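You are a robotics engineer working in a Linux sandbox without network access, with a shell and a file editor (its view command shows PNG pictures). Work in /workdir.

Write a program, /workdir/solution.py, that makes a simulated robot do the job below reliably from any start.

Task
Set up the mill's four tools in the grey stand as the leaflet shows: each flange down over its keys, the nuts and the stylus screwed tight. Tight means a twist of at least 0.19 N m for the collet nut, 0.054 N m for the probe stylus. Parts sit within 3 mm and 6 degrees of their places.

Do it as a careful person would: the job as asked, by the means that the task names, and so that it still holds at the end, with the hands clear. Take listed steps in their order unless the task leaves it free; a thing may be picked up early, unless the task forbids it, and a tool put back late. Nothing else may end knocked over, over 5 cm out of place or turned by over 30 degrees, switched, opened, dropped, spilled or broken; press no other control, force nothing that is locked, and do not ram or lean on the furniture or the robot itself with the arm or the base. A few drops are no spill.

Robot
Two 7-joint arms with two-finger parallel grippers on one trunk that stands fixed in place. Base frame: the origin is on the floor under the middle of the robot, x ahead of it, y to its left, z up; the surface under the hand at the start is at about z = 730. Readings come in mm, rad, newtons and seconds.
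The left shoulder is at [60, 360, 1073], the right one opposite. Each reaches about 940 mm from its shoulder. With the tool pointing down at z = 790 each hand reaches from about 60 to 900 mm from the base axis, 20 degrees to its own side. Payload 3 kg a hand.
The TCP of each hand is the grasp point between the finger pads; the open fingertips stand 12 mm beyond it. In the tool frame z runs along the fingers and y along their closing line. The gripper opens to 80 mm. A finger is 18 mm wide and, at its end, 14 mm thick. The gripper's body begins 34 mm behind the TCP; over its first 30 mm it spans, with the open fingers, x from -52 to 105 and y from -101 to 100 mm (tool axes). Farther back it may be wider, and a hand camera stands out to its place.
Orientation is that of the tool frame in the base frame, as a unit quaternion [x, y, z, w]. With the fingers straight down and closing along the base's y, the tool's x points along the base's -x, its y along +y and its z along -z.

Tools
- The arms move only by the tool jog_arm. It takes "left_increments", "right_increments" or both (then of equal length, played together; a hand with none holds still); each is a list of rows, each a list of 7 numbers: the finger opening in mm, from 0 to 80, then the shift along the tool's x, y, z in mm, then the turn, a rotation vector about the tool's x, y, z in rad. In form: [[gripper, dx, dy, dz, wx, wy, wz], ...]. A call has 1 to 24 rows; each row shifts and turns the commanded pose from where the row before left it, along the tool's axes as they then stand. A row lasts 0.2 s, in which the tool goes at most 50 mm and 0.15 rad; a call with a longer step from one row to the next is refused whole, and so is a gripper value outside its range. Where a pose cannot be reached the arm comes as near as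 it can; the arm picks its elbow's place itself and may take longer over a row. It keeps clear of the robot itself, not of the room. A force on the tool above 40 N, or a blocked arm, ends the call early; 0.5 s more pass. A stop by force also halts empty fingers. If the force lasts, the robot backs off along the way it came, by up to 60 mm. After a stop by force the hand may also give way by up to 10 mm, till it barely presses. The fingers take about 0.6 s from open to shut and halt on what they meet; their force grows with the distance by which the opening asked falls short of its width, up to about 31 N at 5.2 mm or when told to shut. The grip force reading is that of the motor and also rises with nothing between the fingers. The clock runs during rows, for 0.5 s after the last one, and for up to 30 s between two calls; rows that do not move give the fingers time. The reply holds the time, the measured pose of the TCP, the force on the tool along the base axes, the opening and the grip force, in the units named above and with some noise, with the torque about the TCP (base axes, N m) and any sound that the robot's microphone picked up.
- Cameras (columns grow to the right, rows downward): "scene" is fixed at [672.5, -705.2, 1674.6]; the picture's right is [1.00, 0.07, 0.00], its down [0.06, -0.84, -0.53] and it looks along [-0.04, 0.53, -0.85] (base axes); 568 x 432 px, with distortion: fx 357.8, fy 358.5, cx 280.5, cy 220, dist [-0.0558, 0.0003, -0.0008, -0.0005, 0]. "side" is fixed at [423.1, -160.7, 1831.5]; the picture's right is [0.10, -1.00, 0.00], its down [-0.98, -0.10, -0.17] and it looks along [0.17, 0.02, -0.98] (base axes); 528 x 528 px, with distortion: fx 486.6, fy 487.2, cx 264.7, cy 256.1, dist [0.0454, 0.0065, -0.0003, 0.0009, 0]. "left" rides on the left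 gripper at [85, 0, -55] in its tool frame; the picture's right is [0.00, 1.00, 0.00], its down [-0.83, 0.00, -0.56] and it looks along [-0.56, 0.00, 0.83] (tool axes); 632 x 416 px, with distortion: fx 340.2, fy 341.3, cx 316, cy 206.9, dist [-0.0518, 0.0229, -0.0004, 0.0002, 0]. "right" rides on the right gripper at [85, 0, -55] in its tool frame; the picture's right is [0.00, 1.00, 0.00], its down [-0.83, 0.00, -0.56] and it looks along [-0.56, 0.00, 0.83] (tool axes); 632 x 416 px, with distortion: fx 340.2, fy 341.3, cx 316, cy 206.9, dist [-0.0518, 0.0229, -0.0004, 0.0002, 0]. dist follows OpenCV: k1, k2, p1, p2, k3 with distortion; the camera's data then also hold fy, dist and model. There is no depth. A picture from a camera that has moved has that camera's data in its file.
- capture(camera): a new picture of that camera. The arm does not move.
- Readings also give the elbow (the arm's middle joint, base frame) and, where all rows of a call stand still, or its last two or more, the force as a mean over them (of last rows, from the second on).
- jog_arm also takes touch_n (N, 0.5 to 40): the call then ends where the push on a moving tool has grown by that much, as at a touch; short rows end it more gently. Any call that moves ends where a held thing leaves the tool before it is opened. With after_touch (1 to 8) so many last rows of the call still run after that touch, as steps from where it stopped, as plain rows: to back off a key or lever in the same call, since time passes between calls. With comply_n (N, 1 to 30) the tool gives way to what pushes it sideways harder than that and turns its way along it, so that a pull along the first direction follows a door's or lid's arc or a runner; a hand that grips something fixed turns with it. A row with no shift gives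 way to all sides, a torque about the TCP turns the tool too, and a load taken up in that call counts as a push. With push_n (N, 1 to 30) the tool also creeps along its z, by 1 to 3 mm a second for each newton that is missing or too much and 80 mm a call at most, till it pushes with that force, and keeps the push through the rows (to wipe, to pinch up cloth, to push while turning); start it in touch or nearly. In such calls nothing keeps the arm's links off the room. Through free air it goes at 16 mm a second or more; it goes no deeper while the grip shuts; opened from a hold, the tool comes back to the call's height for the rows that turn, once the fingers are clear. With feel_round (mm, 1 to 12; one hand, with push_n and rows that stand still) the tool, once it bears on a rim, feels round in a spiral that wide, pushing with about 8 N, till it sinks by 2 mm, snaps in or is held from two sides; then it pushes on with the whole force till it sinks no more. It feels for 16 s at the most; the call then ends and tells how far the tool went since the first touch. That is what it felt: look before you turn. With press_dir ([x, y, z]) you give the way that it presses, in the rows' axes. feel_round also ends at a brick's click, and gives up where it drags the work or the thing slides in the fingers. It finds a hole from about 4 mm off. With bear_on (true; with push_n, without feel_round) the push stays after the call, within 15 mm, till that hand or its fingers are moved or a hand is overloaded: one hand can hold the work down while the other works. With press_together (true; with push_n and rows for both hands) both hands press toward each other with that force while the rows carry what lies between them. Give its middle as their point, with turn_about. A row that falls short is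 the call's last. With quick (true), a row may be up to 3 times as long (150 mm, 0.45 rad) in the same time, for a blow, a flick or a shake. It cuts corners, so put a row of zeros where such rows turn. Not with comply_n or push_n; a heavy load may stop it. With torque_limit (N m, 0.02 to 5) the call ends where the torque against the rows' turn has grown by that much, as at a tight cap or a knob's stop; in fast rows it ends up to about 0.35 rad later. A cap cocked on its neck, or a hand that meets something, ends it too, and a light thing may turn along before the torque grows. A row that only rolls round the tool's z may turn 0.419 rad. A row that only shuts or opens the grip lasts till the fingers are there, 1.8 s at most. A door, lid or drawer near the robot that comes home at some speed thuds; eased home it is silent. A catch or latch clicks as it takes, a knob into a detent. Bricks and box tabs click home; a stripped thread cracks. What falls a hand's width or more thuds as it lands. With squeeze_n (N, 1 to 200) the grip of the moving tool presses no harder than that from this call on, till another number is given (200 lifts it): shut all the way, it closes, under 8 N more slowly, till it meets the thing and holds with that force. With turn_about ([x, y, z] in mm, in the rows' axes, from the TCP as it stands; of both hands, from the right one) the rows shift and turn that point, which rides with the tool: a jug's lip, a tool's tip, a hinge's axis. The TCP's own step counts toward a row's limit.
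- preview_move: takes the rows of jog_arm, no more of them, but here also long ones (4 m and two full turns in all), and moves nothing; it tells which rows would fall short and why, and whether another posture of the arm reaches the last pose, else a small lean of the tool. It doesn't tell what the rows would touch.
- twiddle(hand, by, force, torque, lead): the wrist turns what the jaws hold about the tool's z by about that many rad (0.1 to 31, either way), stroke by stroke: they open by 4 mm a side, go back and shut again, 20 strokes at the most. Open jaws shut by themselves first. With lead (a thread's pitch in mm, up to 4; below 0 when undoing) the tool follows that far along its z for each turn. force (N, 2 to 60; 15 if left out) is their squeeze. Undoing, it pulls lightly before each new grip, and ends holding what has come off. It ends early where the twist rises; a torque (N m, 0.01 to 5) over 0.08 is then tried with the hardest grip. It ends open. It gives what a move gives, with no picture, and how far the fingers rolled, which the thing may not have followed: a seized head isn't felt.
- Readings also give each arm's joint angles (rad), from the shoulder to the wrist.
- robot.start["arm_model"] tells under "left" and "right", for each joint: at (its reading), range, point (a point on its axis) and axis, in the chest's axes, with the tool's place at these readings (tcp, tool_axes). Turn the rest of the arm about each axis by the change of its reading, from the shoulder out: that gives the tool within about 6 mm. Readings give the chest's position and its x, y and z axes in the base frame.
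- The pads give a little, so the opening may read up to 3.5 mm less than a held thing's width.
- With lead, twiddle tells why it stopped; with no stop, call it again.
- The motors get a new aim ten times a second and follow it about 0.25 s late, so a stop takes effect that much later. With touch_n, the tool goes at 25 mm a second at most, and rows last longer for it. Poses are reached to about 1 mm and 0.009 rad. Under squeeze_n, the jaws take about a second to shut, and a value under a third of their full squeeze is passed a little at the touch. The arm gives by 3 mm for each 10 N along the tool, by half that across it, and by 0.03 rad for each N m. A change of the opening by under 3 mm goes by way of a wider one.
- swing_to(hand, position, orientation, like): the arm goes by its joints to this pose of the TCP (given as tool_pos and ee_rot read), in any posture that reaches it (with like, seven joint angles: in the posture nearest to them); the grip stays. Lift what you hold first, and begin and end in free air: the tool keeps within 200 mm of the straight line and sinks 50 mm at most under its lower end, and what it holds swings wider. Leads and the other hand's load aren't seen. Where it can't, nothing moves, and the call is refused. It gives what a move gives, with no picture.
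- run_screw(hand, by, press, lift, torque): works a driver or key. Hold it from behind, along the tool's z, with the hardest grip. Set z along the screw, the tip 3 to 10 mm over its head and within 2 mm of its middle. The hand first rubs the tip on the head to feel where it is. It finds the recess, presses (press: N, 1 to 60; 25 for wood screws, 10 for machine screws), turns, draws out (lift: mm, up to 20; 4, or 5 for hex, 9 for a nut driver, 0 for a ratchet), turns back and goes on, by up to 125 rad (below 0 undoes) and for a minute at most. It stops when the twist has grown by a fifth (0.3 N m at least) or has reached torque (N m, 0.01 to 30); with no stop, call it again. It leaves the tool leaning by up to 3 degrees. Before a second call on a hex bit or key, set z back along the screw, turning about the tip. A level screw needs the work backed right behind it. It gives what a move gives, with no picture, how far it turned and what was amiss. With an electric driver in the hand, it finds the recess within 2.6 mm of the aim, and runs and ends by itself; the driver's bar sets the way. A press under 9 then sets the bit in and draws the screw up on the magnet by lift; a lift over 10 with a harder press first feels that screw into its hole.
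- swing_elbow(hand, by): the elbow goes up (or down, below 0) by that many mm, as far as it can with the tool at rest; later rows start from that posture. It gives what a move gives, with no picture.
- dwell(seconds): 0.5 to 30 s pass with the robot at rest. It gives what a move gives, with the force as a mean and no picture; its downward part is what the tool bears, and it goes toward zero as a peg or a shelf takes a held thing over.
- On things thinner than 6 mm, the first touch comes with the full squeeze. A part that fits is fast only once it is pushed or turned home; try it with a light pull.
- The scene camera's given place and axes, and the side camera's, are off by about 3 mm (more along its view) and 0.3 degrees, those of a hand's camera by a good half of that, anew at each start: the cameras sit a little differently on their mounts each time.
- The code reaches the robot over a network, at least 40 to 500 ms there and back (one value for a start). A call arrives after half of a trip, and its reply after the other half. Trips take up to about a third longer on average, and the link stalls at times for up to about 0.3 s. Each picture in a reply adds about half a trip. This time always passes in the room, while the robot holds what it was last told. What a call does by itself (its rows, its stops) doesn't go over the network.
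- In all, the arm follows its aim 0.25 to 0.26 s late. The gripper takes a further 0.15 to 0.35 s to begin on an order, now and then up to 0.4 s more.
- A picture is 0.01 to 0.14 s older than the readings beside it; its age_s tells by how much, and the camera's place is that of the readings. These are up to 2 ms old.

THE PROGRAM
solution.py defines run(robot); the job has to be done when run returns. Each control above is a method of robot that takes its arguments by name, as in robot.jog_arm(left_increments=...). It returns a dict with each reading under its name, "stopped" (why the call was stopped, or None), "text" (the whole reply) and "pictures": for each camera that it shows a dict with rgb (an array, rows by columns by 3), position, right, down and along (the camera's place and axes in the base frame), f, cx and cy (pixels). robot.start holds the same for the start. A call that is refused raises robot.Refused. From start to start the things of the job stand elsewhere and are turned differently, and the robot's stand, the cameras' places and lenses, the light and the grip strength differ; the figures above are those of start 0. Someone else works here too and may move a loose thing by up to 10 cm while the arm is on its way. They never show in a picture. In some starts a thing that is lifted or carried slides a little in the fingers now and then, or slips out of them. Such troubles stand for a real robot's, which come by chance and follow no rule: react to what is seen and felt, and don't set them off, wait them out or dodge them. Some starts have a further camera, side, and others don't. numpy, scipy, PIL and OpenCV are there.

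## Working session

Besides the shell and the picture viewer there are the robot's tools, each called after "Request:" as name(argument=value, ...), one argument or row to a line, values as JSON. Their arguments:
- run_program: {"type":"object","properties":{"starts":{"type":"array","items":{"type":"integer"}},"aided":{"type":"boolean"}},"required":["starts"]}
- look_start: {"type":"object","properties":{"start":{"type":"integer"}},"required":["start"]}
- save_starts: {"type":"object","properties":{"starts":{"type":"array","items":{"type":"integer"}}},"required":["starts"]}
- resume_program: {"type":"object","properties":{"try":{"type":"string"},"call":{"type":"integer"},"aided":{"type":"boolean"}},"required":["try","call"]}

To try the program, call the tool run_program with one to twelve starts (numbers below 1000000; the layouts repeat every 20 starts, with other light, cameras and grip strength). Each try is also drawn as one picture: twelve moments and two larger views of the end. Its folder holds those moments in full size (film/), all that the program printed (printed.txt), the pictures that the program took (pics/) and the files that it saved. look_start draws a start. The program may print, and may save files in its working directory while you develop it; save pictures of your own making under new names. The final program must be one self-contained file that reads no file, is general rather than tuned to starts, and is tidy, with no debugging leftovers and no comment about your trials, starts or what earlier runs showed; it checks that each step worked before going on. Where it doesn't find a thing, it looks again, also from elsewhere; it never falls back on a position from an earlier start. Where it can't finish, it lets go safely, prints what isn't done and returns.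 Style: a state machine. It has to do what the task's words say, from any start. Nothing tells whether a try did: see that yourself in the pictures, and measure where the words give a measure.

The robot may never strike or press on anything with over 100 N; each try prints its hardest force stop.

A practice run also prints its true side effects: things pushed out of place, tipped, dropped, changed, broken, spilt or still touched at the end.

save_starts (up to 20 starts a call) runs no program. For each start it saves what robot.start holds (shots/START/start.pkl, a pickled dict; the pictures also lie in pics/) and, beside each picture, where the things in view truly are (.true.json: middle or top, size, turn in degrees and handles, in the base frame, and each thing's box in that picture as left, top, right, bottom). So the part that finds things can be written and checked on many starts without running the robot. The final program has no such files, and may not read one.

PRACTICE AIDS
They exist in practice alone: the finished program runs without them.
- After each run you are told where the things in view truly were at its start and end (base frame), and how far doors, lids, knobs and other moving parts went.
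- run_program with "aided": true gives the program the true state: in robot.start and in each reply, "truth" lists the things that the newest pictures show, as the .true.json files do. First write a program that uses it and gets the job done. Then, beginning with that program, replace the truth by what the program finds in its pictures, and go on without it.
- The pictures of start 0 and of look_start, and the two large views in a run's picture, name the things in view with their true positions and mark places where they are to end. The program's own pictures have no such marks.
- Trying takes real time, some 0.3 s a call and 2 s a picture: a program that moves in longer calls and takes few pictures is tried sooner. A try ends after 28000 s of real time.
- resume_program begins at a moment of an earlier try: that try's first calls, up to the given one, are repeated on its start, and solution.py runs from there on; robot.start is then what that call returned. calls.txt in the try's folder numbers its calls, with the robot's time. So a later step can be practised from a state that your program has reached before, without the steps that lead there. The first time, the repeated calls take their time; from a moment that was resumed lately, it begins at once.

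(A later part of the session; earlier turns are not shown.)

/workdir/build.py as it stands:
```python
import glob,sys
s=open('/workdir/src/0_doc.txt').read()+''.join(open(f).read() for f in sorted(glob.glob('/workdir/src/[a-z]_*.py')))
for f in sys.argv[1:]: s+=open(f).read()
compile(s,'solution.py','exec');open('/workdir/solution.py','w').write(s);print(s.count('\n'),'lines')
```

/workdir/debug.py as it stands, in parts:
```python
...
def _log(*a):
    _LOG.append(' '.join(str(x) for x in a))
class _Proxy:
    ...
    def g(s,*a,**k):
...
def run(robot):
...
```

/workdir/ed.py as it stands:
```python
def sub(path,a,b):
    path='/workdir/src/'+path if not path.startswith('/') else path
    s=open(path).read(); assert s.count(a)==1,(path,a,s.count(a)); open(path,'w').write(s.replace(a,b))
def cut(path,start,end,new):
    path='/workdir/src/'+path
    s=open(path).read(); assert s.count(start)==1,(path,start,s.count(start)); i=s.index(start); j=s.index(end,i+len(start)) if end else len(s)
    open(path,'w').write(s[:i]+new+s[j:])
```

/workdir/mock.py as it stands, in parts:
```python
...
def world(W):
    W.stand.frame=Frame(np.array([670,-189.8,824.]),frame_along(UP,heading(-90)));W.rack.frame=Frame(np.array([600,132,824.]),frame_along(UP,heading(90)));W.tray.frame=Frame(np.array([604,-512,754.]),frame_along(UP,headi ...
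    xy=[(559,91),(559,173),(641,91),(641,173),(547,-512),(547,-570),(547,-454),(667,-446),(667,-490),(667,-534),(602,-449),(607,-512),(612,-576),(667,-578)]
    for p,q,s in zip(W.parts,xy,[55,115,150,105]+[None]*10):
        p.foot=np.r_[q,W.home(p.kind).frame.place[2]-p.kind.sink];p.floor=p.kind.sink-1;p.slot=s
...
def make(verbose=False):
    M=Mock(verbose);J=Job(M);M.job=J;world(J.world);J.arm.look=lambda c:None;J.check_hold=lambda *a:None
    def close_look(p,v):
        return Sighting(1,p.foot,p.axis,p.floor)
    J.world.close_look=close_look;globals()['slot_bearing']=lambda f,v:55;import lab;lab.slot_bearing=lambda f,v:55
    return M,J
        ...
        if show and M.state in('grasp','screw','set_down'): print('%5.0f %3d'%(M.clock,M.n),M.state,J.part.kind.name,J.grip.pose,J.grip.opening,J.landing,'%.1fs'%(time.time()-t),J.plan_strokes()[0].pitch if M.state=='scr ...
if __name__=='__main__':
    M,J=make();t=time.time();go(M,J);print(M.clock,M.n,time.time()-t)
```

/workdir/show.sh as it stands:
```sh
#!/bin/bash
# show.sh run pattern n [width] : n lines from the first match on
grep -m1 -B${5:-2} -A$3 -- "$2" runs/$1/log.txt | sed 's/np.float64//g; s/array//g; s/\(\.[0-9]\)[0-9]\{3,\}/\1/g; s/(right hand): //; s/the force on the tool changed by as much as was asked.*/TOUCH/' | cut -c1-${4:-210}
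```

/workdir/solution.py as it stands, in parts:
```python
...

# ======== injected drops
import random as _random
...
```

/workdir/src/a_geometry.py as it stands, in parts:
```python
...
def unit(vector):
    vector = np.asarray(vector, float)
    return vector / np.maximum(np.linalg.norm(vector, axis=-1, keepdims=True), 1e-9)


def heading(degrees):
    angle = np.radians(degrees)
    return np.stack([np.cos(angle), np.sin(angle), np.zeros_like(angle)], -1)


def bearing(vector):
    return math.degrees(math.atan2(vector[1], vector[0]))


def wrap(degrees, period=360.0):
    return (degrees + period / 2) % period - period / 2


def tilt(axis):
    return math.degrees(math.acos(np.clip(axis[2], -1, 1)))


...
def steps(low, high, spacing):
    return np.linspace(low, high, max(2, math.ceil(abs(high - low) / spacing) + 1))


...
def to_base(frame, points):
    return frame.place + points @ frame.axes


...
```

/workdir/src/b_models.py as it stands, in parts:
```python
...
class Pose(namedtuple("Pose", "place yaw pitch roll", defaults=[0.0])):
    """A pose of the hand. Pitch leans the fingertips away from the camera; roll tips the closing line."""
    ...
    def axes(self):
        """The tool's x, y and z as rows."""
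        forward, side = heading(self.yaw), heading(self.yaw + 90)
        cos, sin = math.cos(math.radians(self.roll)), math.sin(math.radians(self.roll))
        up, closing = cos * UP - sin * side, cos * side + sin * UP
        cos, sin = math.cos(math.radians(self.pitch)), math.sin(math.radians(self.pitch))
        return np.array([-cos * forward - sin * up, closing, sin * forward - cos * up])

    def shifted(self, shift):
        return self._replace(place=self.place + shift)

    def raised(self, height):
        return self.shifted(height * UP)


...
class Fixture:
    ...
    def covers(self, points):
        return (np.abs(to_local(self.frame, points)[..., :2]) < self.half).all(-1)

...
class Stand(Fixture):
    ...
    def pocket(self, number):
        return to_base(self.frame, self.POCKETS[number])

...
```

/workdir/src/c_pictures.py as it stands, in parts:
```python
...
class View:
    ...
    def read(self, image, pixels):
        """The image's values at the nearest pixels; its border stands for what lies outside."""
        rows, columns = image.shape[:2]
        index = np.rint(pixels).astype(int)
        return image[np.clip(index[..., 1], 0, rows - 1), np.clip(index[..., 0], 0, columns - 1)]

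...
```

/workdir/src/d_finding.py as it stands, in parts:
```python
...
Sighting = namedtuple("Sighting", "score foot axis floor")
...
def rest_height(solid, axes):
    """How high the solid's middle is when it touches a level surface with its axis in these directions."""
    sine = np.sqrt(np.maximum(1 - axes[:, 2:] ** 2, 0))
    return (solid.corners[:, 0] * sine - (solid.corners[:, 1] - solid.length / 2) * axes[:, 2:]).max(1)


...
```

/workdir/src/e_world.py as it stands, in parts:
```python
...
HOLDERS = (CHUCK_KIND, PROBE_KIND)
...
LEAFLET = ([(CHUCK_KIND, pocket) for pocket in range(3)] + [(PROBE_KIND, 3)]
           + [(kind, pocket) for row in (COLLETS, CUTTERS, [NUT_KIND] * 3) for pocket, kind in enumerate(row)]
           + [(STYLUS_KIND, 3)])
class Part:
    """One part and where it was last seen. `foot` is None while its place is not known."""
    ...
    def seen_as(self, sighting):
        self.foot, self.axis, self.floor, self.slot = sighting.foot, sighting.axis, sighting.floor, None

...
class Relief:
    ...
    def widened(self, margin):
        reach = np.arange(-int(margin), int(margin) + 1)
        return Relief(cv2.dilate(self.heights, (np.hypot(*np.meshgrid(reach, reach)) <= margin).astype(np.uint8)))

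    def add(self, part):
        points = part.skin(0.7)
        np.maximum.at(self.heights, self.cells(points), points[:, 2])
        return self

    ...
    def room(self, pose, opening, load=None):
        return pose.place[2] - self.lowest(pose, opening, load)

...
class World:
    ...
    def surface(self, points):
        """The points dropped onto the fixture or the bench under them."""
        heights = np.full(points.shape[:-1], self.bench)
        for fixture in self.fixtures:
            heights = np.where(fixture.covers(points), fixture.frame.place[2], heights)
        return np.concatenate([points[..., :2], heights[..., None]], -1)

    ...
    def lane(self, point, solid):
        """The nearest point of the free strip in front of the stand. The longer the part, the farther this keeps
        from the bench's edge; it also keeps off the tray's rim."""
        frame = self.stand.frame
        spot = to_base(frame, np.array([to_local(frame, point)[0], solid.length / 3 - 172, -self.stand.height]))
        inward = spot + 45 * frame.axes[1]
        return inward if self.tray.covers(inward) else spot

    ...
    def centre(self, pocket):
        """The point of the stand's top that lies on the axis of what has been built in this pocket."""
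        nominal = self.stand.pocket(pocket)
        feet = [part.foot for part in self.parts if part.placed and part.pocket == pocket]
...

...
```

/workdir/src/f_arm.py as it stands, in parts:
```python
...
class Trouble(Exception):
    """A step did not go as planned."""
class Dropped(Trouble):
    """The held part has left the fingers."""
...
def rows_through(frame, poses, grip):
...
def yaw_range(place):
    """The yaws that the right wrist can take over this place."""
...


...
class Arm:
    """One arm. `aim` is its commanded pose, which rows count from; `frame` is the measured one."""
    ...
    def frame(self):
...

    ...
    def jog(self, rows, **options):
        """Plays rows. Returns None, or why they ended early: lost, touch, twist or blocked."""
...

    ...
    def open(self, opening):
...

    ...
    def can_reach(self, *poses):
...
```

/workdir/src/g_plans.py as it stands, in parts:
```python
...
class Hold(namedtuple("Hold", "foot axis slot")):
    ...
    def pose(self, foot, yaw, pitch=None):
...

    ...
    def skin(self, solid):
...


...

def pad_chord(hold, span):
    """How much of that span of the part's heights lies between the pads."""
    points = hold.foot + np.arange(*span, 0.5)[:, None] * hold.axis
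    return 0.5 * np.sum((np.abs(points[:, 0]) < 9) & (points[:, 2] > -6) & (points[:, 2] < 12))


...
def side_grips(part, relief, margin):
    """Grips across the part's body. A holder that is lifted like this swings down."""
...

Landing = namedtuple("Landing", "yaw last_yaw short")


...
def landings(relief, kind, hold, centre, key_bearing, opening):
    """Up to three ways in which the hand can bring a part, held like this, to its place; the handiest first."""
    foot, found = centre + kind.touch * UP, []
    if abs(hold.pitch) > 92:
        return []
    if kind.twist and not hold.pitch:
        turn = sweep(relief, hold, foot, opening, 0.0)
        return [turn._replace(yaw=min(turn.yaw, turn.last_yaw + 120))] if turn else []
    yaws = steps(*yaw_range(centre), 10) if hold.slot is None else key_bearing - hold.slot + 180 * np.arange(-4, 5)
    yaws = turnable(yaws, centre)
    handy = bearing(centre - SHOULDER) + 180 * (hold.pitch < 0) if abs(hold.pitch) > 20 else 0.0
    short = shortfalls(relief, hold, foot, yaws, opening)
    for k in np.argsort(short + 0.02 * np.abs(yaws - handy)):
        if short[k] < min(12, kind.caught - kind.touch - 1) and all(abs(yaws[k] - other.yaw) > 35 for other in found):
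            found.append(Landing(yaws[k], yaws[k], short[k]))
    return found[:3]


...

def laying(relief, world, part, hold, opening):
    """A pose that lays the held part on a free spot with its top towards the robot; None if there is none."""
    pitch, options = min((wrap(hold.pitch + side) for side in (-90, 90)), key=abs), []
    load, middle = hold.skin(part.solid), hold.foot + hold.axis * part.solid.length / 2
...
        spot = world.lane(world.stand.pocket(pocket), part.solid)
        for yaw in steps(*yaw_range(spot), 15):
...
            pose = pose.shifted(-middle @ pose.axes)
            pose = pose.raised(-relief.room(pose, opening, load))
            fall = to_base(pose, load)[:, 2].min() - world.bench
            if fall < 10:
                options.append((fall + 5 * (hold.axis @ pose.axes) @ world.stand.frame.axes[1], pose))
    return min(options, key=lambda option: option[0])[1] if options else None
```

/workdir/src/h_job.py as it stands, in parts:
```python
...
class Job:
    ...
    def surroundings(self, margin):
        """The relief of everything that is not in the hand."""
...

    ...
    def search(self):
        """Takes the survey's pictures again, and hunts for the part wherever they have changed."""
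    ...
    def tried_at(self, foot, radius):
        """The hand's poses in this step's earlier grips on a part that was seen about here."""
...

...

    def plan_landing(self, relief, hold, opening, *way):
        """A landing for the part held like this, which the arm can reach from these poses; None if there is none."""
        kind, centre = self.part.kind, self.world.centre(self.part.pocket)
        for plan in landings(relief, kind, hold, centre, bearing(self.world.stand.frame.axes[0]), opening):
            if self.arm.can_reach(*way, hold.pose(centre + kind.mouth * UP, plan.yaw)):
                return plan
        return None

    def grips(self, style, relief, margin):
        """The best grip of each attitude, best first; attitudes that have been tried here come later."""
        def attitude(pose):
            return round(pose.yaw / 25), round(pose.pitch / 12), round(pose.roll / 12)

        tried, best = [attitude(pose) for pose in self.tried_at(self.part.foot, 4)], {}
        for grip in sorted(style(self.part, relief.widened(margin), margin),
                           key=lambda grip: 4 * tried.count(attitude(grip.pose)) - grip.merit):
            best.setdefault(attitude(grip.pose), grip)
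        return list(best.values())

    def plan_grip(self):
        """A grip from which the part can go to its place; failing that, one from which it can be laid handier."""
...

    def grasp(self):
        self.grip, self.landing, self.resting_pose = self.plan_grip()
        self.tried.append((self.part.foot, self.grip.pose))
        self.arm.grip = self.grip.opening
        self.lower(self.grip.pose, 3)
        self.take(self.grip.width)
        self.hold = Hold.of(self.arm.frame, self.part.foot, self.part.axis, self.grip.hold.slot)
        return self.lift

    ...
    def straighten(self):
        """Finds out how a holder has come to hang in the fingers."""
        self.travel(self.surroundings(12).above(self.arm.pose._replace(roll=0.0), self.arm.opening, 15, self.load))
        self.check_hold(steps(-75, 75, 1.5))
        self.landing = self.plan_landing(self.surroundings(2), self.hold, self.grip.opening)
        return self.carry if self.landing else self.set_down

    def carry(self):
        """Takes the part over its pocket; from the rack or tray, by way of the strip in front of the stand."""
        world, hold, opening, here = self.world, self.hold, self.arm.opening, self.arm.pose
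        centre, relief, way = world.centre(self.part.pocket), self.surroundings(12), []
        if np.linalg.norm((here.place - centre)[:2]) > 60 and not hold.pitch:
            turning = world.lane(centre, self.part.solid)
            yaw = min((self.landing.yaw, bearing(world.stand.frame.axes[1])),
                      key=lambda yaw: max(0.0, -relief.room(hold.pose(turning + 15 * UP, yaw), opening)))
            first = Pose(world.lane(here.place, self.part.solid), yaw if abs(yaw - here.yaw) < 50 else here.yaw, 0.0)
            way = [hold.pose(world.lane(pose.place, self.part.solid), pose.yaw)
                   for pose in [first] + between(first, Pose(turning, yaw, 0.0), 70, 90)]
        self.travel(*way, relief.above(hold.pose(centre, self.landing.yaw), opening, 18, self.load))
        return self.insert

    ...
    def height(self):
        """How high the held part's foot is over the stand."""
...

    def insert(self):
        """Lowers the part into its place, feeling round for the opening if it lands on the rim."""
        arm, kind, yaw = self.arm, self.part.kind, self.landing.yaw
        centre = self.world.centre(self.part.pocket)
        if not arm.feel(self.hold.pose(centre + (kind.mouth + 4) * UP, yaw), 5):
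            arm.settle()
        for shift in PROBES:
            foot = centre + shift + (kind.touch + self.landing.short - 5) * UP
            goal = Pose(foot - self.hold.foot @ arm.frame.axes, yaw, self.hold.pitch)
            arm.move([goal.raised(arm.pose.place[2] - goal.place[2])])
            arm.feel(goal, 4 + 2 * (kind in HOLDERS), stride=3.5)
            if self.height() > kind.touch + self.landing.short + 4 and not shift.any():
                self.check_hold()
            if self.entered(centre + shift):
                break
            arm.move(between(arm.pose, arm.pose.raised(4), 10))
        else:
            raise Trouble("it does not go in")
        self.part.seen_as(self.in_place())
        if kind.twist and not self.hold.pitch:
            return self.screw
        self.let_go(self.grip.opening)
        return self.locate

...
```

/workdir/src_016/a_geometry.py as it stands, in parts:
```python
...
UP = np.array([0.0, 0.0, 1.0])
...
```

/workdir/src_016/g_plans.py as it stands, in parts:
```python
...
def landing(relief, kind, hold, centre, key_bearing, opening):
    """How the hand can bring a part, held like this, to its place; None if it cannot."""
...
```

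```bash
cd /workdir && for r in 016_start2 016_start3 016_start8 016_start9 016_start10 016_start11; do grep -A60 "STATE grasp ('nut', 2)" runs/$r/log.txt | grep "GRIP\|STROKES\|entered\|TROUBLE" | sed 's/np.float64//g; s/array//g; s/\(\.[0-9]\)[0-9]\{3,\}/\1/g' | cut -c1-330; done; ./show.sh 016_start2 "STATE insert ('nut', 2)" 14
```

```text
  GRIP Pose(place=([ 615. , -579. ,  775.2]), yaw=(120.0), pitch=(-35.0)) op 59.0 merit 9.7 hold Hold(foot=([-9.9,  0. , 19.1]), axis=([ 0.6,  0. , -0.8]), slot=None) Landing(yaw=(7.8), last_yaw=(-92.1), short=(0.0)) 
  entered True [ 670.1 -231.8  823.9] height 57.1
  STROKES (Hold(foot=([-9.8, -0. , 21.9]), axis=([ 0.6,  0. , -0.8]), slot=None), ([ 670.1, -231.8,  871.9]), Landing(yaw=(7.8), last_yaw=(-68.1), short=(0.0)))
  GRIP Pose(place=([ 613.1, -567.8,  774.2]), yaw=(20.0), pitch=(-35.0)) op 59.0 merit 10.2 hold Hold(foot=([-9.4, -0. , 18.4]), axis=([ 0.6,  0. , -0.8]), slot=None) Landing(yaw=(7.9), last_yaw=(-92.0), short=(0.0)) 
  entered True [ 670.1 -230.8  823.7] height 53.7
  STROKES (Hold(foot=([-9.8, -0. , 21.9]), axis=([ 0.6,  0. , -0.8]), slot=None), ([ 670.1, -230.8,  872.2]), Landing(yaw=(7.9), last_yaw=(-68.0), short=(0.4)))
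  GRIP Pose(place=([ 614. , -571.6,  775.1]), yaw=(110.0), pitch=(-35.0)) op 59.0 merit 9.8 hold Hold(foot=([-9.8, -0. , 19. ]), axis=([ 0.6,  0. , -0.8]), slot=None) Landing(yaw=(7.9), last_yaw=(-92.0), short=(0.0)) 
  entered True [ 670.4 -230.8  823.9] height 53.8
  STROKES (Hold(foot=([-9.8, -0. , 21.9]), axis=([ 0.6,  0. , -0.8]), slot=None), ([ 670.4, -230.8,  871.9]), Landing(yaw=(7.9), last_yaw=(-68.0), short=(0.0)))
  GRIP Pose(place=([ 610.2, -577.5,  773.5]), yaw=(30.0), pitch=(-35.0)) op 59.0 merit 10.2 hold Hold(foot=([-8.8,  0. , 17.6]), axis=([ 0.6,  0. , -0.8]), slot=None) Landing(yaw=(7.9), last_yaw=(-92.0), short=(0.0)) 
  entered True [ 669.8 -230.8  824. ] height 53.4
  STROKES (Hold(foot=([-9.8, -0. , 21.9]), axis=([ 0.6,  0. , -0.8]), slot=None), ([ 669.8, -230.8,  872. ]), Landing(yaw=(7.9), last_yaw=(-68.0), short=(0.0)))
  GRIP Pose(place=([ 605. , -583.9,  771.1]), yaw=(40.0), pitch=(-35.0)) op 59.0 merit 10.1 hold Hold(foot=([-7.6,  0. , 15.8]), axis=([ 0.6,  0. , -0.8]), slot=None) Landing(yaw=(3.9), last_yaw=(-68.0), short=(0.0)) 
  entered True [ 669.8 -230.5  823.8] height 50.6
  STROKES (Hold(foot=([-9.8, -0. , 21.9]), axis=([ 0.6,  0. , -0.8]), slot=None), ([ 669.8, -230.5,  872.1]), Landing(yaw=(7.9), last_yaw=(-68.0), short=(0.3)))
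  GRIP Pose(place=([ 599.3, -577.3,  769.9]), yaw=(30.0), pitch=(-35.0)) op 59.0 merit 10.2 hold Hold(foot=([-6.7,  0. , 14.6]), axis=([ 0.6,  0. , -0.8]), slot=None) Landing(yaw=(3.9), last_yaw=(-68.0), short=(0.0)) 
  entered True [ 669.9 -231.   824.1] height 53.8
  STROKES (Hold(foot=([-9.8, -0. , 21.9]), axis=([ 0.6,  0. , -0.8]), slot=None), ([ 669.9, -231. ,  872.5]), Landing(yaw=(7.9), last_yaw=(-68.0), short=(0.3)))
    802.4 #410 24  [ 557.8 -464.4  897.1] yaw 0 p -35 F [-0.2, 0.2, -1.6] Tz -0.04 op 41.3 j7 -0.642 
    806.2 #411 15  [ 672.3 -231.3  976.3] yaw 8 p -35 F [0.1, -0.2, -0.8] Tz 0.0 op 41.3 j7 -0.286 
 806.2 #411 STATE insert ('nut', 2) att 1
    806.2 #412 picture 80
  HELD [-7.6 -0.  15.6] pitch -34.9 foot [ 669.6 -231.7  959.2] centre [ 669.7 -231.7  971.4] TRUE [670.0, -232.0, 969.0] yaw 154.0 tilt 0 z [956.0, 981.0]
    810.3 #413 15 {'touch_n': 5} [ 671.2 -232.5  901.7] yaw 8 p -35 F [-0.2, 0.0, -1.3] Tz 0.0 op 41.3 j7 -0.295 
    811.2 #414 1  [ 672.8 -230.7  901.8] yaw 8 p -35 F [-0.2, 0.2, -1.5] Tz -0.01 op 41.3 j7 -0.29 
    812.5 #415 4 {'touch_n': 4} [ 672.5 -230.8  898.7] yaw 8 p -35 F [0.5, 0.5, 0.1] Tz 0.03 op 41.3 j7 -0.29 ['stopped in row 3 TOUCH
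    815.8 #416 13 {'push_n': 2.5} [ 670.3 -233.6  898.1] yaw -92 p -35 F [0.5, 2.3, 1.6] Tz 0.0 op 41.3 j7 0.883 
    817.0 #417 2 {'touch_n': 4} [ 669.9 -233.8  898.1] yaw -92 p -35 F [0.2, 1.0, 0.5] Tz -0.07 op 41.3 j7 0.883 ['stopped in row 2 TOUCH
  entered True [ 670.1 -231.8  823.9] height 57.1
 817.0 #417 STATE screw ('nut', 2) att 1
  STROKES (Hold(foot=([-9.8, -0. , 21.9]), axis=([ 0.6,  0. , -0.8]), slot=None), ([ 670.1, -231.8,  871.9]), Landing(yaw=(7.8), last_yaw=(-68.1), short=(0.0)))
    818.9 #419 1  [ 669.9 -233.8  898.1] yaw -92 p -35 F [0.9, 0.3, -0.3] Tz 0.0 op 52.6 j7 0.883 
    822.8 #420 15  [ 674.5 -232.   973.9] yaw 8 p -35 F [0.1, -0.3, 0.4] Tz 0.02 op 52.6 j7 -0.216 
    824.0 #421 3 {'touch_n': 6} [ 674.8 -231.7  959.3] yaw 8 p -35 F [-1.0, 0.1, 1.2] Tz 0.03 op 52.6 j7 -0.216 
    828.0 #422 16 {'touch_n': 6} [ 674.6 -231.5  894.6] yaw 8 p -35 F [-0.2, -0.5, 0.3] Tz 0.0 op 52.6 j7 -0.234 
```

```bash
cd /workdir && cat > /tmp/e6.py <<'EOF'
import sys; sys.path.insert(0,'/workdir')
from ed import *
sub('g_plans.py','''    if abs(hold.pitch) > 92:
        return []
    if kind.twist and not hold.pitch:
''','''    if abs(hold.pitch) > (47 if kind.twist else 92):
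        return []
    if kind.twist:
''')
sub('g_plans.py','''Landing = namedtuple("Landing", "yaw last_yaw short")
''','''class Landing(namedtuple("Landing", "yaw last_yaw short")):
    """The hand's yaw as it arrives and after turning the part, and by how much it stays too high."""

    @property
    def turns(self):
        return self.yaw != self.last_yaw
''')
cut('h_job.py','    def plan_landing(self','    def grasp(self):','''    def landings(self, relief, kind, hold, opening):
        stand = self.world.stand.frame
        return landings(relief, kind, hold, self.world.centre(self.part.pocket), bearing(stand.axes[0]), opening)

    def reachable(self, plans, hold, *way):
        """The first of these landings that the arm can reach by way of those poses."""
        mouth = self.world.centre(self.part.pocket) + self.part.kind.mouth * UP
        return next((plan for plan in plans if self.arm.can_reach(*way, hold.pose(mouth, plan.yaw))), None)

    def grips(self, style):
        """All grips of that style: the roomy ones first, and those that have been tried here later."""
        relief, tried = self.world.relief(), [attitude(pose) for pose in self.tried_at(self.part.foot, 4)]
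        for margin in (7, 4, 1.5):
            yield from sorted(style(self.part, relief.widened(margin), margin),
                              key=lambda grip: 4 * tried.count(attitude(grip.pose)) - grip.merit)

    def direct_grip(self, style, kind):
        """A grip from which the part can go to its place, and the landing for it."""
        others, plans, unreachable = self.world.relief(without=self.part).widened(2), {}, set()
        for grip in self.grips(style):
            hold = grip.hold
            alike = (round(hold.pitch), *np.rint(hold.foot), hold.slot, grip.opening)
            if alike not in plans:
                plans[alike] = self.landings(others, kind, hold, grip.opening)
            if plans[alike] and attitude(grip.pose) not in unreachable:
                if plan := self.reachable(plans[alike], hold, *visit(grip.pose)):
                    return grip, plan, grip.pose
                unreachable.add(attitude(grip.pose))
        return None

    def interim_grip(self, style):
        """A grip from which the part can be laid handier, and the pose that does so."""
        others, useless = self.world.relief(without=self.part).widened(8), set()
        for grip in self.grips(style):
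            if (attitude(grip.pose), round(grip.hold.pitch)) not in useless:
                spot = laying(others, self.world, self.part, grip.hold, grip.opening)
                if spot and self.arm.can_reach(*visit(grip.pose), spot):
                    return grip, None, spot
                useless.add((attitude(grip.pose), round(grip.hold.pitch)))
        return None

    def plan_grip(self):
        kind = self.part.kind
        plan = (self.direct_grip(end_grips, kind) or self.direct_grip(side_grips, kind)
                or kind.twist and self.direct_grip(side_grips, kind._replace(twist=0.0))
                or self.interim_grip(side_grips) or self.interim_grip(rough_grips))
        if not plan:
            raise Trouble("there is no room to grip it")
        return plan

''')
sub('h_job.py','''        self.landing = self.plan_landing(self.surroundings(2), self.hold, self.grip.opening)
''','''        plans = self.landings(self.surroundings(2), self.part.kind, self.hold, self.grip.opening)
        self.landing = self.reachable(plans, self.hold)
''')
sub('g_plans.py','''def pad_chord(hold, span):''','''def attitude(pose):
    return round(pose.yaw / 25), round(pose.pitch / 10), round(pose.roll / 10)


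def visit(pose):
    """The way down to the pose and up again."""
    return pose.raised(60), pose, pose.raised(60)


def pad_chord(hold, span):''')
sub('h_job.py','''> 60 and not hold.pitch:''','''> 60 and tilt(self.part.axis) < 10:''')
sub('h_job.py','''        if kind.twist and not self.hold.pitch:
            return self.screw''','''        if self.landing.turns:
            return self.screw''')
sub('h_job.py','''        if kind.twist and not self.hold.pitch:
            if self.height()''','''        if self.landing.turns:
            if self.height()''')
sub('h_job.py','''"""Takes the part over its pocket; from the rack or tray, by way of the strip in front of the stand."""''','''"""Takes the part over its pocket; if it is upright, by way of the strip in front of the stand."""''')
EOF
python /tmp/e6.py && python mock.py 2>&1 | sed 's/np.float64//g; s/np.int64//g; s/array//g; s/\(\.[0-9]\)[0-9]\{3,\}/\1/g' | cut -c1-260 | tail -9
cat > t_p.py <<'EOF'
from mock import *
import re
def tidy(s): return re.sub(r'(\.\d)\d{3,}',r'\1',str(s).replace('np.float64','').replace('np.int64','').replace('array',''))
def case(idx,c,tl,b,verbose=False):
    M,J=make(verbose);W=J.world
    for k,(p,(kind,pk)) in enumerate(zip(W.parts,LEAFLET)):
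        if k<idx: p.pocket=pk;p.seen_as(Sighting(1,W.stand.pocket(pk)+kind.seat*UP,UP,kind.hidden-1));p.placed=True
    p=J.part=W.parts[idx];p.pocket=LEAFLET[idx][1];J.steps=[]
    ax=heading(b)*math.sin(math.radians(tl))+UP*math.cos(math.radians(tl))
    c=np.r_[c,0.];c=(W.surface(c) if not W.stand.covers(c) else np.r_[c[:2],730])+rest_height(p.solid,ax[None])[0]*UP
    p.seen_as(Sighting(1,c-ax*p.solid.length/2,ax,-1));out=[];t=time.time()
    for n in range(4):
        try: g,l,s=J.plan_grip()
        except Trouble as e: out.append('NONE');break
        out.append('%s y%.0f p%.0f r%.0f op%.0f'%('G' if g.width else 'rough',g.pose.yaw,g.pose.pitch,g.pose.roll,g.opening)+(' -> land y%.0f p%.0f %s s%.0f'%(l.yaw,g.hold.pitch,'turn' if l.turns else '',l.short) if l else ' -> lay %s y%.0f p%.0f'%(s.place.round(),s.yaw,s.pitch)))
        if l: break
        ax=g.hold.axis@s.axes;c=to_base(s,g.hold.foot)+ax*p.solid.length/2;ax=unit(ax*[1,1,0]);c[2]=730+rest_height(p.solid,ax[None])[0];p.seen_as(Sighting(1,c-ax*p.solid.length/2,ax,-1))
    return '%.0fs '%(time.time()-t)+' | '.join(out)
if __name__=='__main__':
    C=[(0,(549,-83),75,90),(1,(549,-200),75,-90),(3,(549,-83),75,180),(2,(560,-230),75,0),(2,(565,-230),0,0),(3,(580,-230),75,60),(4,(617,-66),0,0),(4,(588,-75),82,30),(5,(467,-406),82,100),(7,(603,-68),90,0),(7,(603,-68),90,180),(7,(542,-282),90,90),(8,(519,-221),90,-90),(9,(555,-269),90,80),(9,(510,-269),90,90),(9,(530,-269),90,10),(10,(449,-459),180,0),(12,(529,-245),180,0),(11,(549,-147),0,0),(12,(815,-225),180,0),(13,(540,-323),90,90),(13,(511,-339),90,-175),(12,(520,-200),90,0)]
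    for c in C[int(sys.argv[1])::2]: print(LEAFLET[c[0]][0].name,c[1:],case(*c),flush=True)
EOF
(python t_p.py 0 > /tmp/s1.txt 2>&1 &  python t_p.py 1 > /tmp/s2.txt 2>&1; wait); cat /tmp/s1.txt /tmp/s2.txt
```

```text
  336 166 grasp nut Pose(place=([ 602., -449.,  779.]), yaw=(40.0), pitch=(0.0), roll=(0.0)) 59 Landing(yaw=(41.6), last_yaw=(-78.3), short=(0.0)) 0.3s  
  435 209 screw nut Pose(place=([ 602., -449.,  779.]), yaw=(40.0), pitch=(0.0), roll=(0.0)) 59 Landing(yaw=(41.6), last_yaw=(-78.3), short=(0.0)) 0.3s 0.0 (([669.99, -66.8 , 876.8 ]), Landing(yaw=(213.6), last_yaw=(-78.3), short=(4.8)))
  451 217 grasp nut Pose(place=([ 607., -512.,  779.]), yaw=(40.0), pitch=(0.0), roll=(0.0)) 59 Landing(yaw=(139.0), last_yaw=(19.0), short=(0.0)) 0.2s  
  575 290 screw nut Pose(place=([ 607., -512.,  779.]), yaw=(40.0), pitch=(0.0), roll=(0.0)) 59 Landing(yaw=(139.0), last_yaw=(19.0), short=(0.0)) 0.3s 0.0 (([ 670. , -148.8,  872.8]), Landing(yaw=(159.0), last_yaw=(23.0), short=(0.8)))
  594 298 grasp nut Pose(place=([ 610.93, -573.34,  774.06]), yaw=(112.0), pitch=(-35.0), roll=(0.0)) 59 Landing(yaw=(7.9), last_yaw=(-92.0), short=(0.0)) 1.9s  
  796 411 screw nut Pose(place=([ 610.93, -573.34,  774.06]), yaw=(112.0), pitch=(-35.0), roll=(0.0)) 59 Landing(yaw=(7.9), last_yaw=(-92.0), short=(0.0)) 0.4s -35.0 (([ 670.  , -230.8 ,  872.61]), Landing(yaw=(7.9), last_yaw=(-68.0), short=(0.6)))
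  815 419 grasp stylus Pose(place=([ 667., -578.,  769.]), yaw=(20.0), pitch=(0.0), roll=(0.0)) 31 Landing(yaw=(20.4), last_yaw=(-99.5), short=(0.0)) 0.3s  
  910 461 screw stylus Pose(place=([ 667., -578.,  769.]), yaw=(20.0), pitch=(0.0), roll=(0.0)) 31 Landing(yaw=(20.4), last_yaw=(-99.5), short=(0.0)) 0.3s 0.0 (([ 670.01, -312.8 ,  894.  ]), Landing(yaw=(192.4), last_yaw=(-99.5), short=(0.0)))
915.5 465 17.5
chuck ((549, -83), 75, 90) 3s G y82 p-5 r-25 op80 -> land y-0 p-5  s0
probe ((549, -83), 75, 180) 3s G y180 p-55 r0 op60 -> land y183 p-55  s0
chuck ((565, -230), 0, 0) 0s G y20 p0 r0 op48 -> land y-4 p0  s0
red collet ((617, -66), 0, 0) 6s NONE
green collet ((467, -406), 82, 100) 0s G y100 p-55 r0 op42 -> land y22 p27  s0
end mill ((603, -68), 90, 180) 1s G y180 p-50 r0 op33 -> land y29 p40  s0
Traceback (most recent call last):
  File "/workdir/t_p.py", line 21, in <module>
    for c in C[int(sys.argv[1])::2]: print(LEAFLET[c[0]][0].name,c[1:],case(*c),flush=True)
                                                                       ~~~~^^^^
  File "/workdir/t_p.py", line 13, in case
    try: g,l,s=J.plan_grip()
               ~~~~~~~~~~~^^
  File "/workdir/src/h_job.py", line 264, in plan_grip
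    plan = (self.direct_grip(end_grips, kind) or self.direct_grip(side_grips, kind)
            ~~~~~~~~~~~~~~~~^^^^^^^^^^^^^^^^^
  File "/workdir/src/h_job.py", line 240, in direct_grip
    for grip in self.grips(style):
                ~~~~~~~~~~^^^^^^^
  File "/workdir/src/h_job.py", line 234, in grips
    yield from sorted(style(self.part, relief.widened(margin), margin),
               ~~~~~~^^^^^^^^^^^^^^^^^^^^^^^^^^^^^^^^^^^^^^^^^^^^^^^^^^
  File "/workdir/src/g_plans.py", line 95, in end_grips
    pitch, roll = np.degrees([math.asin(-axis @ heading(yaw)), math.atan2(-axis @ heading(yaw + 90), axis[2])])
                              ~~~~~~~~~^^^^^^^^^^^^^^^^^^^^^^
ValueError: math domain error
chuck ((549, -200), 75, -90) 3s G y94 p15 r-15 op80 -> land y3 p15  s0
chuck ((560, -230), 75, 0) 8s rough y0 p0 r0 op80 -> lay [ 546. -150.  767.] y211 p-15 | G y211 p-55 r0 op48 -> land y190 p-55  s0
probe ((580, -230), 75, 60) 6s rough y30 p30 r0 op80 -> lay [ 534. -350.  766.] y62 p13 | G y54 p5 r-25 op80 -> land y-2 p5  s0
red collet ((588, -75), 82, 30) 1s G y206 p-55 r0 op31 -> lay [ 510. -316.  749.] y92 p-47 | G y-88 p-50 r0 op42 -> land y29 p40  s0
end mill ((603, -68), 90, 0) 5s G y176 p-50 r0 op33 -> lay [ 520. -141.  745.] y110 p-50 | G y114 p-25 r0 op33 -> lay [ 520. -225.  745.] y116 p-25 | G y-64 p20 r0 op33 -> lay [ 520. -318.  745.] y62 p20 | G y62 p20 r0 op33 -> lay [ 520. -318.  745.] y62 p20
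end mill ((542, -282), 90, 90) 3s rough y130 p-40 r0 op80 -> lay [ 519. -313.  746.] y179 p-40 | G y179 p-50 r0 op33 -> land y29 p40  s0
drill ((555, -269), 90, 80) 3s rough y30 p15 r0 op80 -> lay [ 524. -312.  744.] y-54 p15 | G y-46 p0 r0 op19 -> land y5 p90  s8
drill ((530, -269), 90, 10) 0s G y10 p-15 r0 op25 -> land y15 p75  s0
nut ((529, -245), 180, 0) 8s G y120 p-55 r0 op59 -> lay [ 506. -224.  755.] y-88 p35 | G y88 p30 r0 op59 -> land y190 p-60  s0
nut ((815, -225), 180, 0) 10s NONE
stylus ((511, -339), 90, -175) 0s G y185 p-50 r0 op31 -> land y104 p40 turn s0
```

```bash
cd /workdir && cat > /tmp/e7.py <<'EOF'
import sys; sys.path.insert(0,'/workdir')
from ed import *
sub('g_plans.py','''        pitch, roll = np.degrees([math.asin(-axis @ heading(yaw)), math.atan2(-axis @ heading(yaw + 90), axis[2])])
''','''        ahead, aside = -axis @ heading(yaw), -axis @ heading(yaw + 90)
        pitch, roll = np.degrees([math.atan2(ahead, math.hypot(aside, axis[2])), math.atan2(aside, axis[2])])
''')
cut('g_plans.py','def laying(relief, world, part, hold, opening):',None,'''def laying(relief, world, part, hold, opening):
    """A pose that lays the held part on a free spot where it can be gripped well; None if there is none."""
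    pitch, options = min((wrap(hold.pitch + side) for side in (-90, 90)), key=abs), []
    load, middle = hold.skin(part.solid), hold.foot + hold.axis * part.solid.length / 2
    for pocket in (2, 3, 1) if -62 < pitch < 38 else ():
        spot = world.lane(world.stand.pocket(pocket), part.solid)
        for yaw in steps(*yaw_range(spot), 15):
            pose = Pose(spot, yaw, float(np.clip(pitch, -55, 35)))
            pose = pose.shifted(-middle @ pose.axes)
            pose = pose.raised(-relief.room(pose, opening, load))
            fall = to_base(pose, load)[:, 2].min() - world.bench
            backward = hold.axis @ pose.axes @ world.stand.frame.axes[1]
            if fall < 10:
                options.append((fall - 4 * abs(backward) + 2 * backward, fall, pose))
    for _, fall, pose in sorted(options, key=lambda option: option[0]):
        laid = Part(part.kind)
        laid.foot, laid.axis = to_base(pose, hold.foot) - fall * UP, hold.axis @ pose.axes
        if any(abs(grip.hold.pitch) < 82 for grip in side_grips(laid, relief, 4)):
            return pose
    return None
''')
EOF
python /tmp/e7.py; (python t_p.py 0 > /tmp/s1.txt 2>&1 &  python t_p.py 1 > /tmp/s2.txt 2>&1; wait); cat /tmp/s1.txt /tmp/s2.txt
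```

```text
chuck ((549, -83), 75, 90) 2s G y82 p-5 r-25 op80 -> land y-0 p-5  s0
probe ((549, -83), 75, 180) 1s G y180 p-55 r0 op60 -> land y183 p-55  s0
chuck ((565, -230), 0, 0) 0s G y20 p0 r0 op48 -> land y-4 p0  s0
red collet ((617, -66), 0, 0) 5s NONE
green collet ((467, -406), 82, 100) 1s G y100 p-55 r0 op42 -> land y22 p27  s0
end mill ((603, -68), 90, 180) 1s G y180 p-50 r0 op33 -> land y29 p40  s0
chamfer mill ((519, -221), 90, -90) 2s G y94 p-35 r0 op18 -> lay [ 531. -313.  746.] y179 p-35 | G y-1 p-15 r0 op29 -> land y22 p75  s0
drill ((510, -269), 90, 90) 1s G y90 p-15 r0 op25 -> land y15 p75  s0
nut ((449, -459), 180, 0) 9s G y56 p-55 r0 op59 -> lay [ 496. -231.  755.] y-0 p35 | G y-0 p-25 r0 op59 -> land y9 p65  s0
nut ((549, -147), 0, 0) 0s G y20 p0 r0 op59 -> land y139 p0 turn s0
stylus ((540, -323), 90, 90) 4s rough y50 p15 r0 op80 -> lay [ 513. -231.  745.] y-1 p15 | G y-1 p-20 r0 op31 -> land y7 p70  s0
nut ((520, -200), 90, 0) 1s G y0 p-20 r0 op59 -> land y5 p70  s0
chuck ((549, -200), 75, -90) 1s G y94 p15 r-15 op80 -> land y3 p15  s0
chuck ((560, -230), 75, 0) 6s rough y0 p0 r0 op80 -> lay [ 546. -150.  767.] y211 p-15 | G y211 p-55 r0 op48 -> land y190 p-55  s0
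probe ((580, -230), 75, 60) 16s rough y-30 p30 r0 op80 -> lay [ 519. -190.  768.] y130 p-55 | G y130 p-55 r0 op60 -> land y183 p-55  s0
red collet ((588, -75), 82, 30) 2s G y206 p-55 r0 op31 -> lay [ 513. -313.  749.] y179 p-47 | G y-1 p-20 r0 op42 -> land y29 p70  s0
end mill ((603, -68), 90, 0) 2s G y176 p-50 r0 op33 -> lay [ 515. -313.  745.] y179 p-50 | G y-1 p-15 r0 op33 -> land y29 p75  s0
end mill ((542, -282), 90, 90) 3s rough y130 p-40 r0 op80 -> lay [ 519. -313.  746.] y179 p-40 | G y179 p-50 r0 op33 -> land y29 p40  s0
drill ((555, -269), 90, 80) 3s rough y30 p15 r0 op80 -> lay [ 523. -231.  744.] y-1 p15 | G y-1 p-15 r0 op25 -> land y15 p75  s0
drill ((530, -269), 90, 10) 0s G y10 p-15 r0 op25 -> land y15 p75  s0
nut ((529, -245), 180, 0) 8s G y120 p-55 r0 op59 -> lay [ 500. -231.  755.] y-0 p35 | G y-0 p-25 r0 op59 -> land y5 p65  s0
nut ((815, -225), 180, 0) 9s NONE
stylus ((511, -339), 90, -175) 0s G y185 p-50 r0 op31 -> land y104 p40 turn s0
```

```bash
cd /workdir && cat > exp/inject.py <<'EOF'

# ======== injected drops
import random as _random
_INJ=dict(phase=None,at=None,done=set(),p=lambda J:0.3 if J.part.kind in HOLDERS else 0.45)
_play0=Arm.play
def _arm(name):
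    f=getattr(Job,name)
    @functools.wraps(f)
    def g(s):
        key=(s.part.kind.name,s.part.pocket)
        if name=='lift' and key not in _INJ['done']:
            _INJ['done'].add(key)
            _INJ['phase']=_random.choice(['lift']+['carry']*7+['insert']*2) if _random.random()<_INJ['p'](s) else None
        _INJ['armed']=_INJ['phase']==name
        if _INJ['armed']: _INJ['phase']=None
        return f(s)
    setattr(Job,name,g)
for _n in('lift','carry','insert'): _arm(_n)
def _play(s,poses,*a,**k):
    if _INJ.pop('armed',False) and len(poses)>2:
        i=_random.randrange(len(poses)-1);_log('  INJECT %d/%d'%(i,len(poses)),poses[min(i+1,len(poses)-1)].place)
        rows=rows_through(s.aim,poses[:i+3],0.0);op=min(80,s.opening+9)
        for r in rows[i:]: r[0]=op
        for j in range(0,len(rows),24): s.jog(rows[j:j+24])
        s.aim=poses[:i+3][-1];s.yaw=s.aim.yaw;s.grip=op;s.holding=False
        raise Dropped('injected')
    return _play0(s,poses,*a,**k)
Arm.play=_play
def _MAIN(J):
    _random.seed(int(J.robot.start['right_tool_pos'][0]*10+J.robot.start['left_tool_pos'][1]*1000)+_SEED);J.run()
_SEED=0
EOF
cat > story.py <<'EOF'
"""story.py run... : one line per step that had trouble"""
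import sys,re,glob
full='-f' in sys.argv
for d in [d for a in sys.argv[1:] if a[0]!='-' for d in sorted(glob.glob('runs/'+a+'*'),key=lambda x:int(x.split('start')[1]))]:
    try: L=open(d+'/log.txt').read().replace('np.float64','').replace('np.int64','').replace('array','').split('\n')
    except OSError: print(d,'no log');continue
    steps=[];cur=None
    n=lambda s:[round(float(x)) for x in re.findall(r'-?\d+\.?\d*(?:e-?\d+)?',s)]
    for l in L:
        m=re.search(r"^ *([\d.]+) #(\d+) STATE (\w+) (.*) att",l)
        if m:
            t,st,who=m.group(1),m.group(3),m.group(4)
            if st=='choose': cur=dict(who=None,ev=[],bad=False,t=t);steps.append(cur)
            elif cur:
                if st!='finish': cur['who']=who
                if st=='give_up': cur['ev'].append('**GIVE UP**');cur['bad']=True
                if st=='screw': cur['ev'].append('screw')
            continue
        if not cur: 
            if 'TROUBLE' in l: print(d,l)
            continue
        if 'Traceback' in l: cur['ev'].append('**CRASH**');cur['bad']=True
        if 'INJECT' in l: cur['ev'].append('INJ%s'%n(l.split('[')[1]));cur['bad']=True
        elif 'TROUBLE' in l and 'injected' not in l: cur['ev'].append('!!%s@%s'%(l.split('(',1)[1][1:-2][:60],t));cur['bad']=True
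        elif 'LEADS' in l: cur['ev'].append('search');cur['bad']=True
        elif 'SEEN' in l:
            m=re.search(r'SEEN (\w+) ([\d.]+) centre (\[.*?\]) foot z \S+ tilt (\S+) bearing (\S+) slot \S+ ?(?:TRUE (\[.*?\]) yaw (\S+) tilt (\S+))?',l)
            if m.group(1)!='judge': cur['ev'].append('miss'+('(true %s t%s)'%(n(m.group(6)),m.group(8)) if m.group(6) and full else ''));continue
            c=n(m.group(3));e=''
            if m.group(6):
                T=n(m.group(6));err=max(abs(a-b) for a,b in zip(c,T));te=abs(float(m.group(8))-float(m.group(4)))
                if err>4 or te>5: e='(TRUE %s t%s)'%(T,m.group(8))
            else: e='(no truth)'
            cur['ev'].append('%s%s%s'%(str(c).replace(' ',''),' t%.0f b%s'%(float(m.group(4)),m.group(5)) if float(m.group(4))>3 else '',e))
        elif 'GRIP' in l:
            m=re.search(r'yaw=\(?([-\d.e]+)\)?, pitch=\(?([-\d.e]+)\)?, roll=\(?([-\d.e]+)',l);g=[round(float(x)) for x in m.groups()]
            cur['ev'].append('%s(%d,%d%s)'%('G' if 'Landing' in l else 'lay',g[0],g[1],',r%d'%g[2] if g[2] else ''))
        elif 'HELD' in l: cur['ev'].append('held p%s'%re.search(r'pitch (\S+)',l).group(1))
        elif 'entered False' in l:
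            if cur['ev'][-1].startswith('rim'): cur['ev'][-1]='rim%d'%(int(cur['ev'][-1][3:])+1)
            else: cur['ev'].append('rim1')
    print('==',d,'clock',t)
    for s in steps:
        if s['bad'] or len(s['ev'])>6: print(' ',s['t'],s['who'],' '.join(s['ev'][2:] if not full else s['ev']).replace(', ',',')[:2500 if full else 620])
EOF
python build.py debug.py exp/inject.py
```

```text
1953 lines
```

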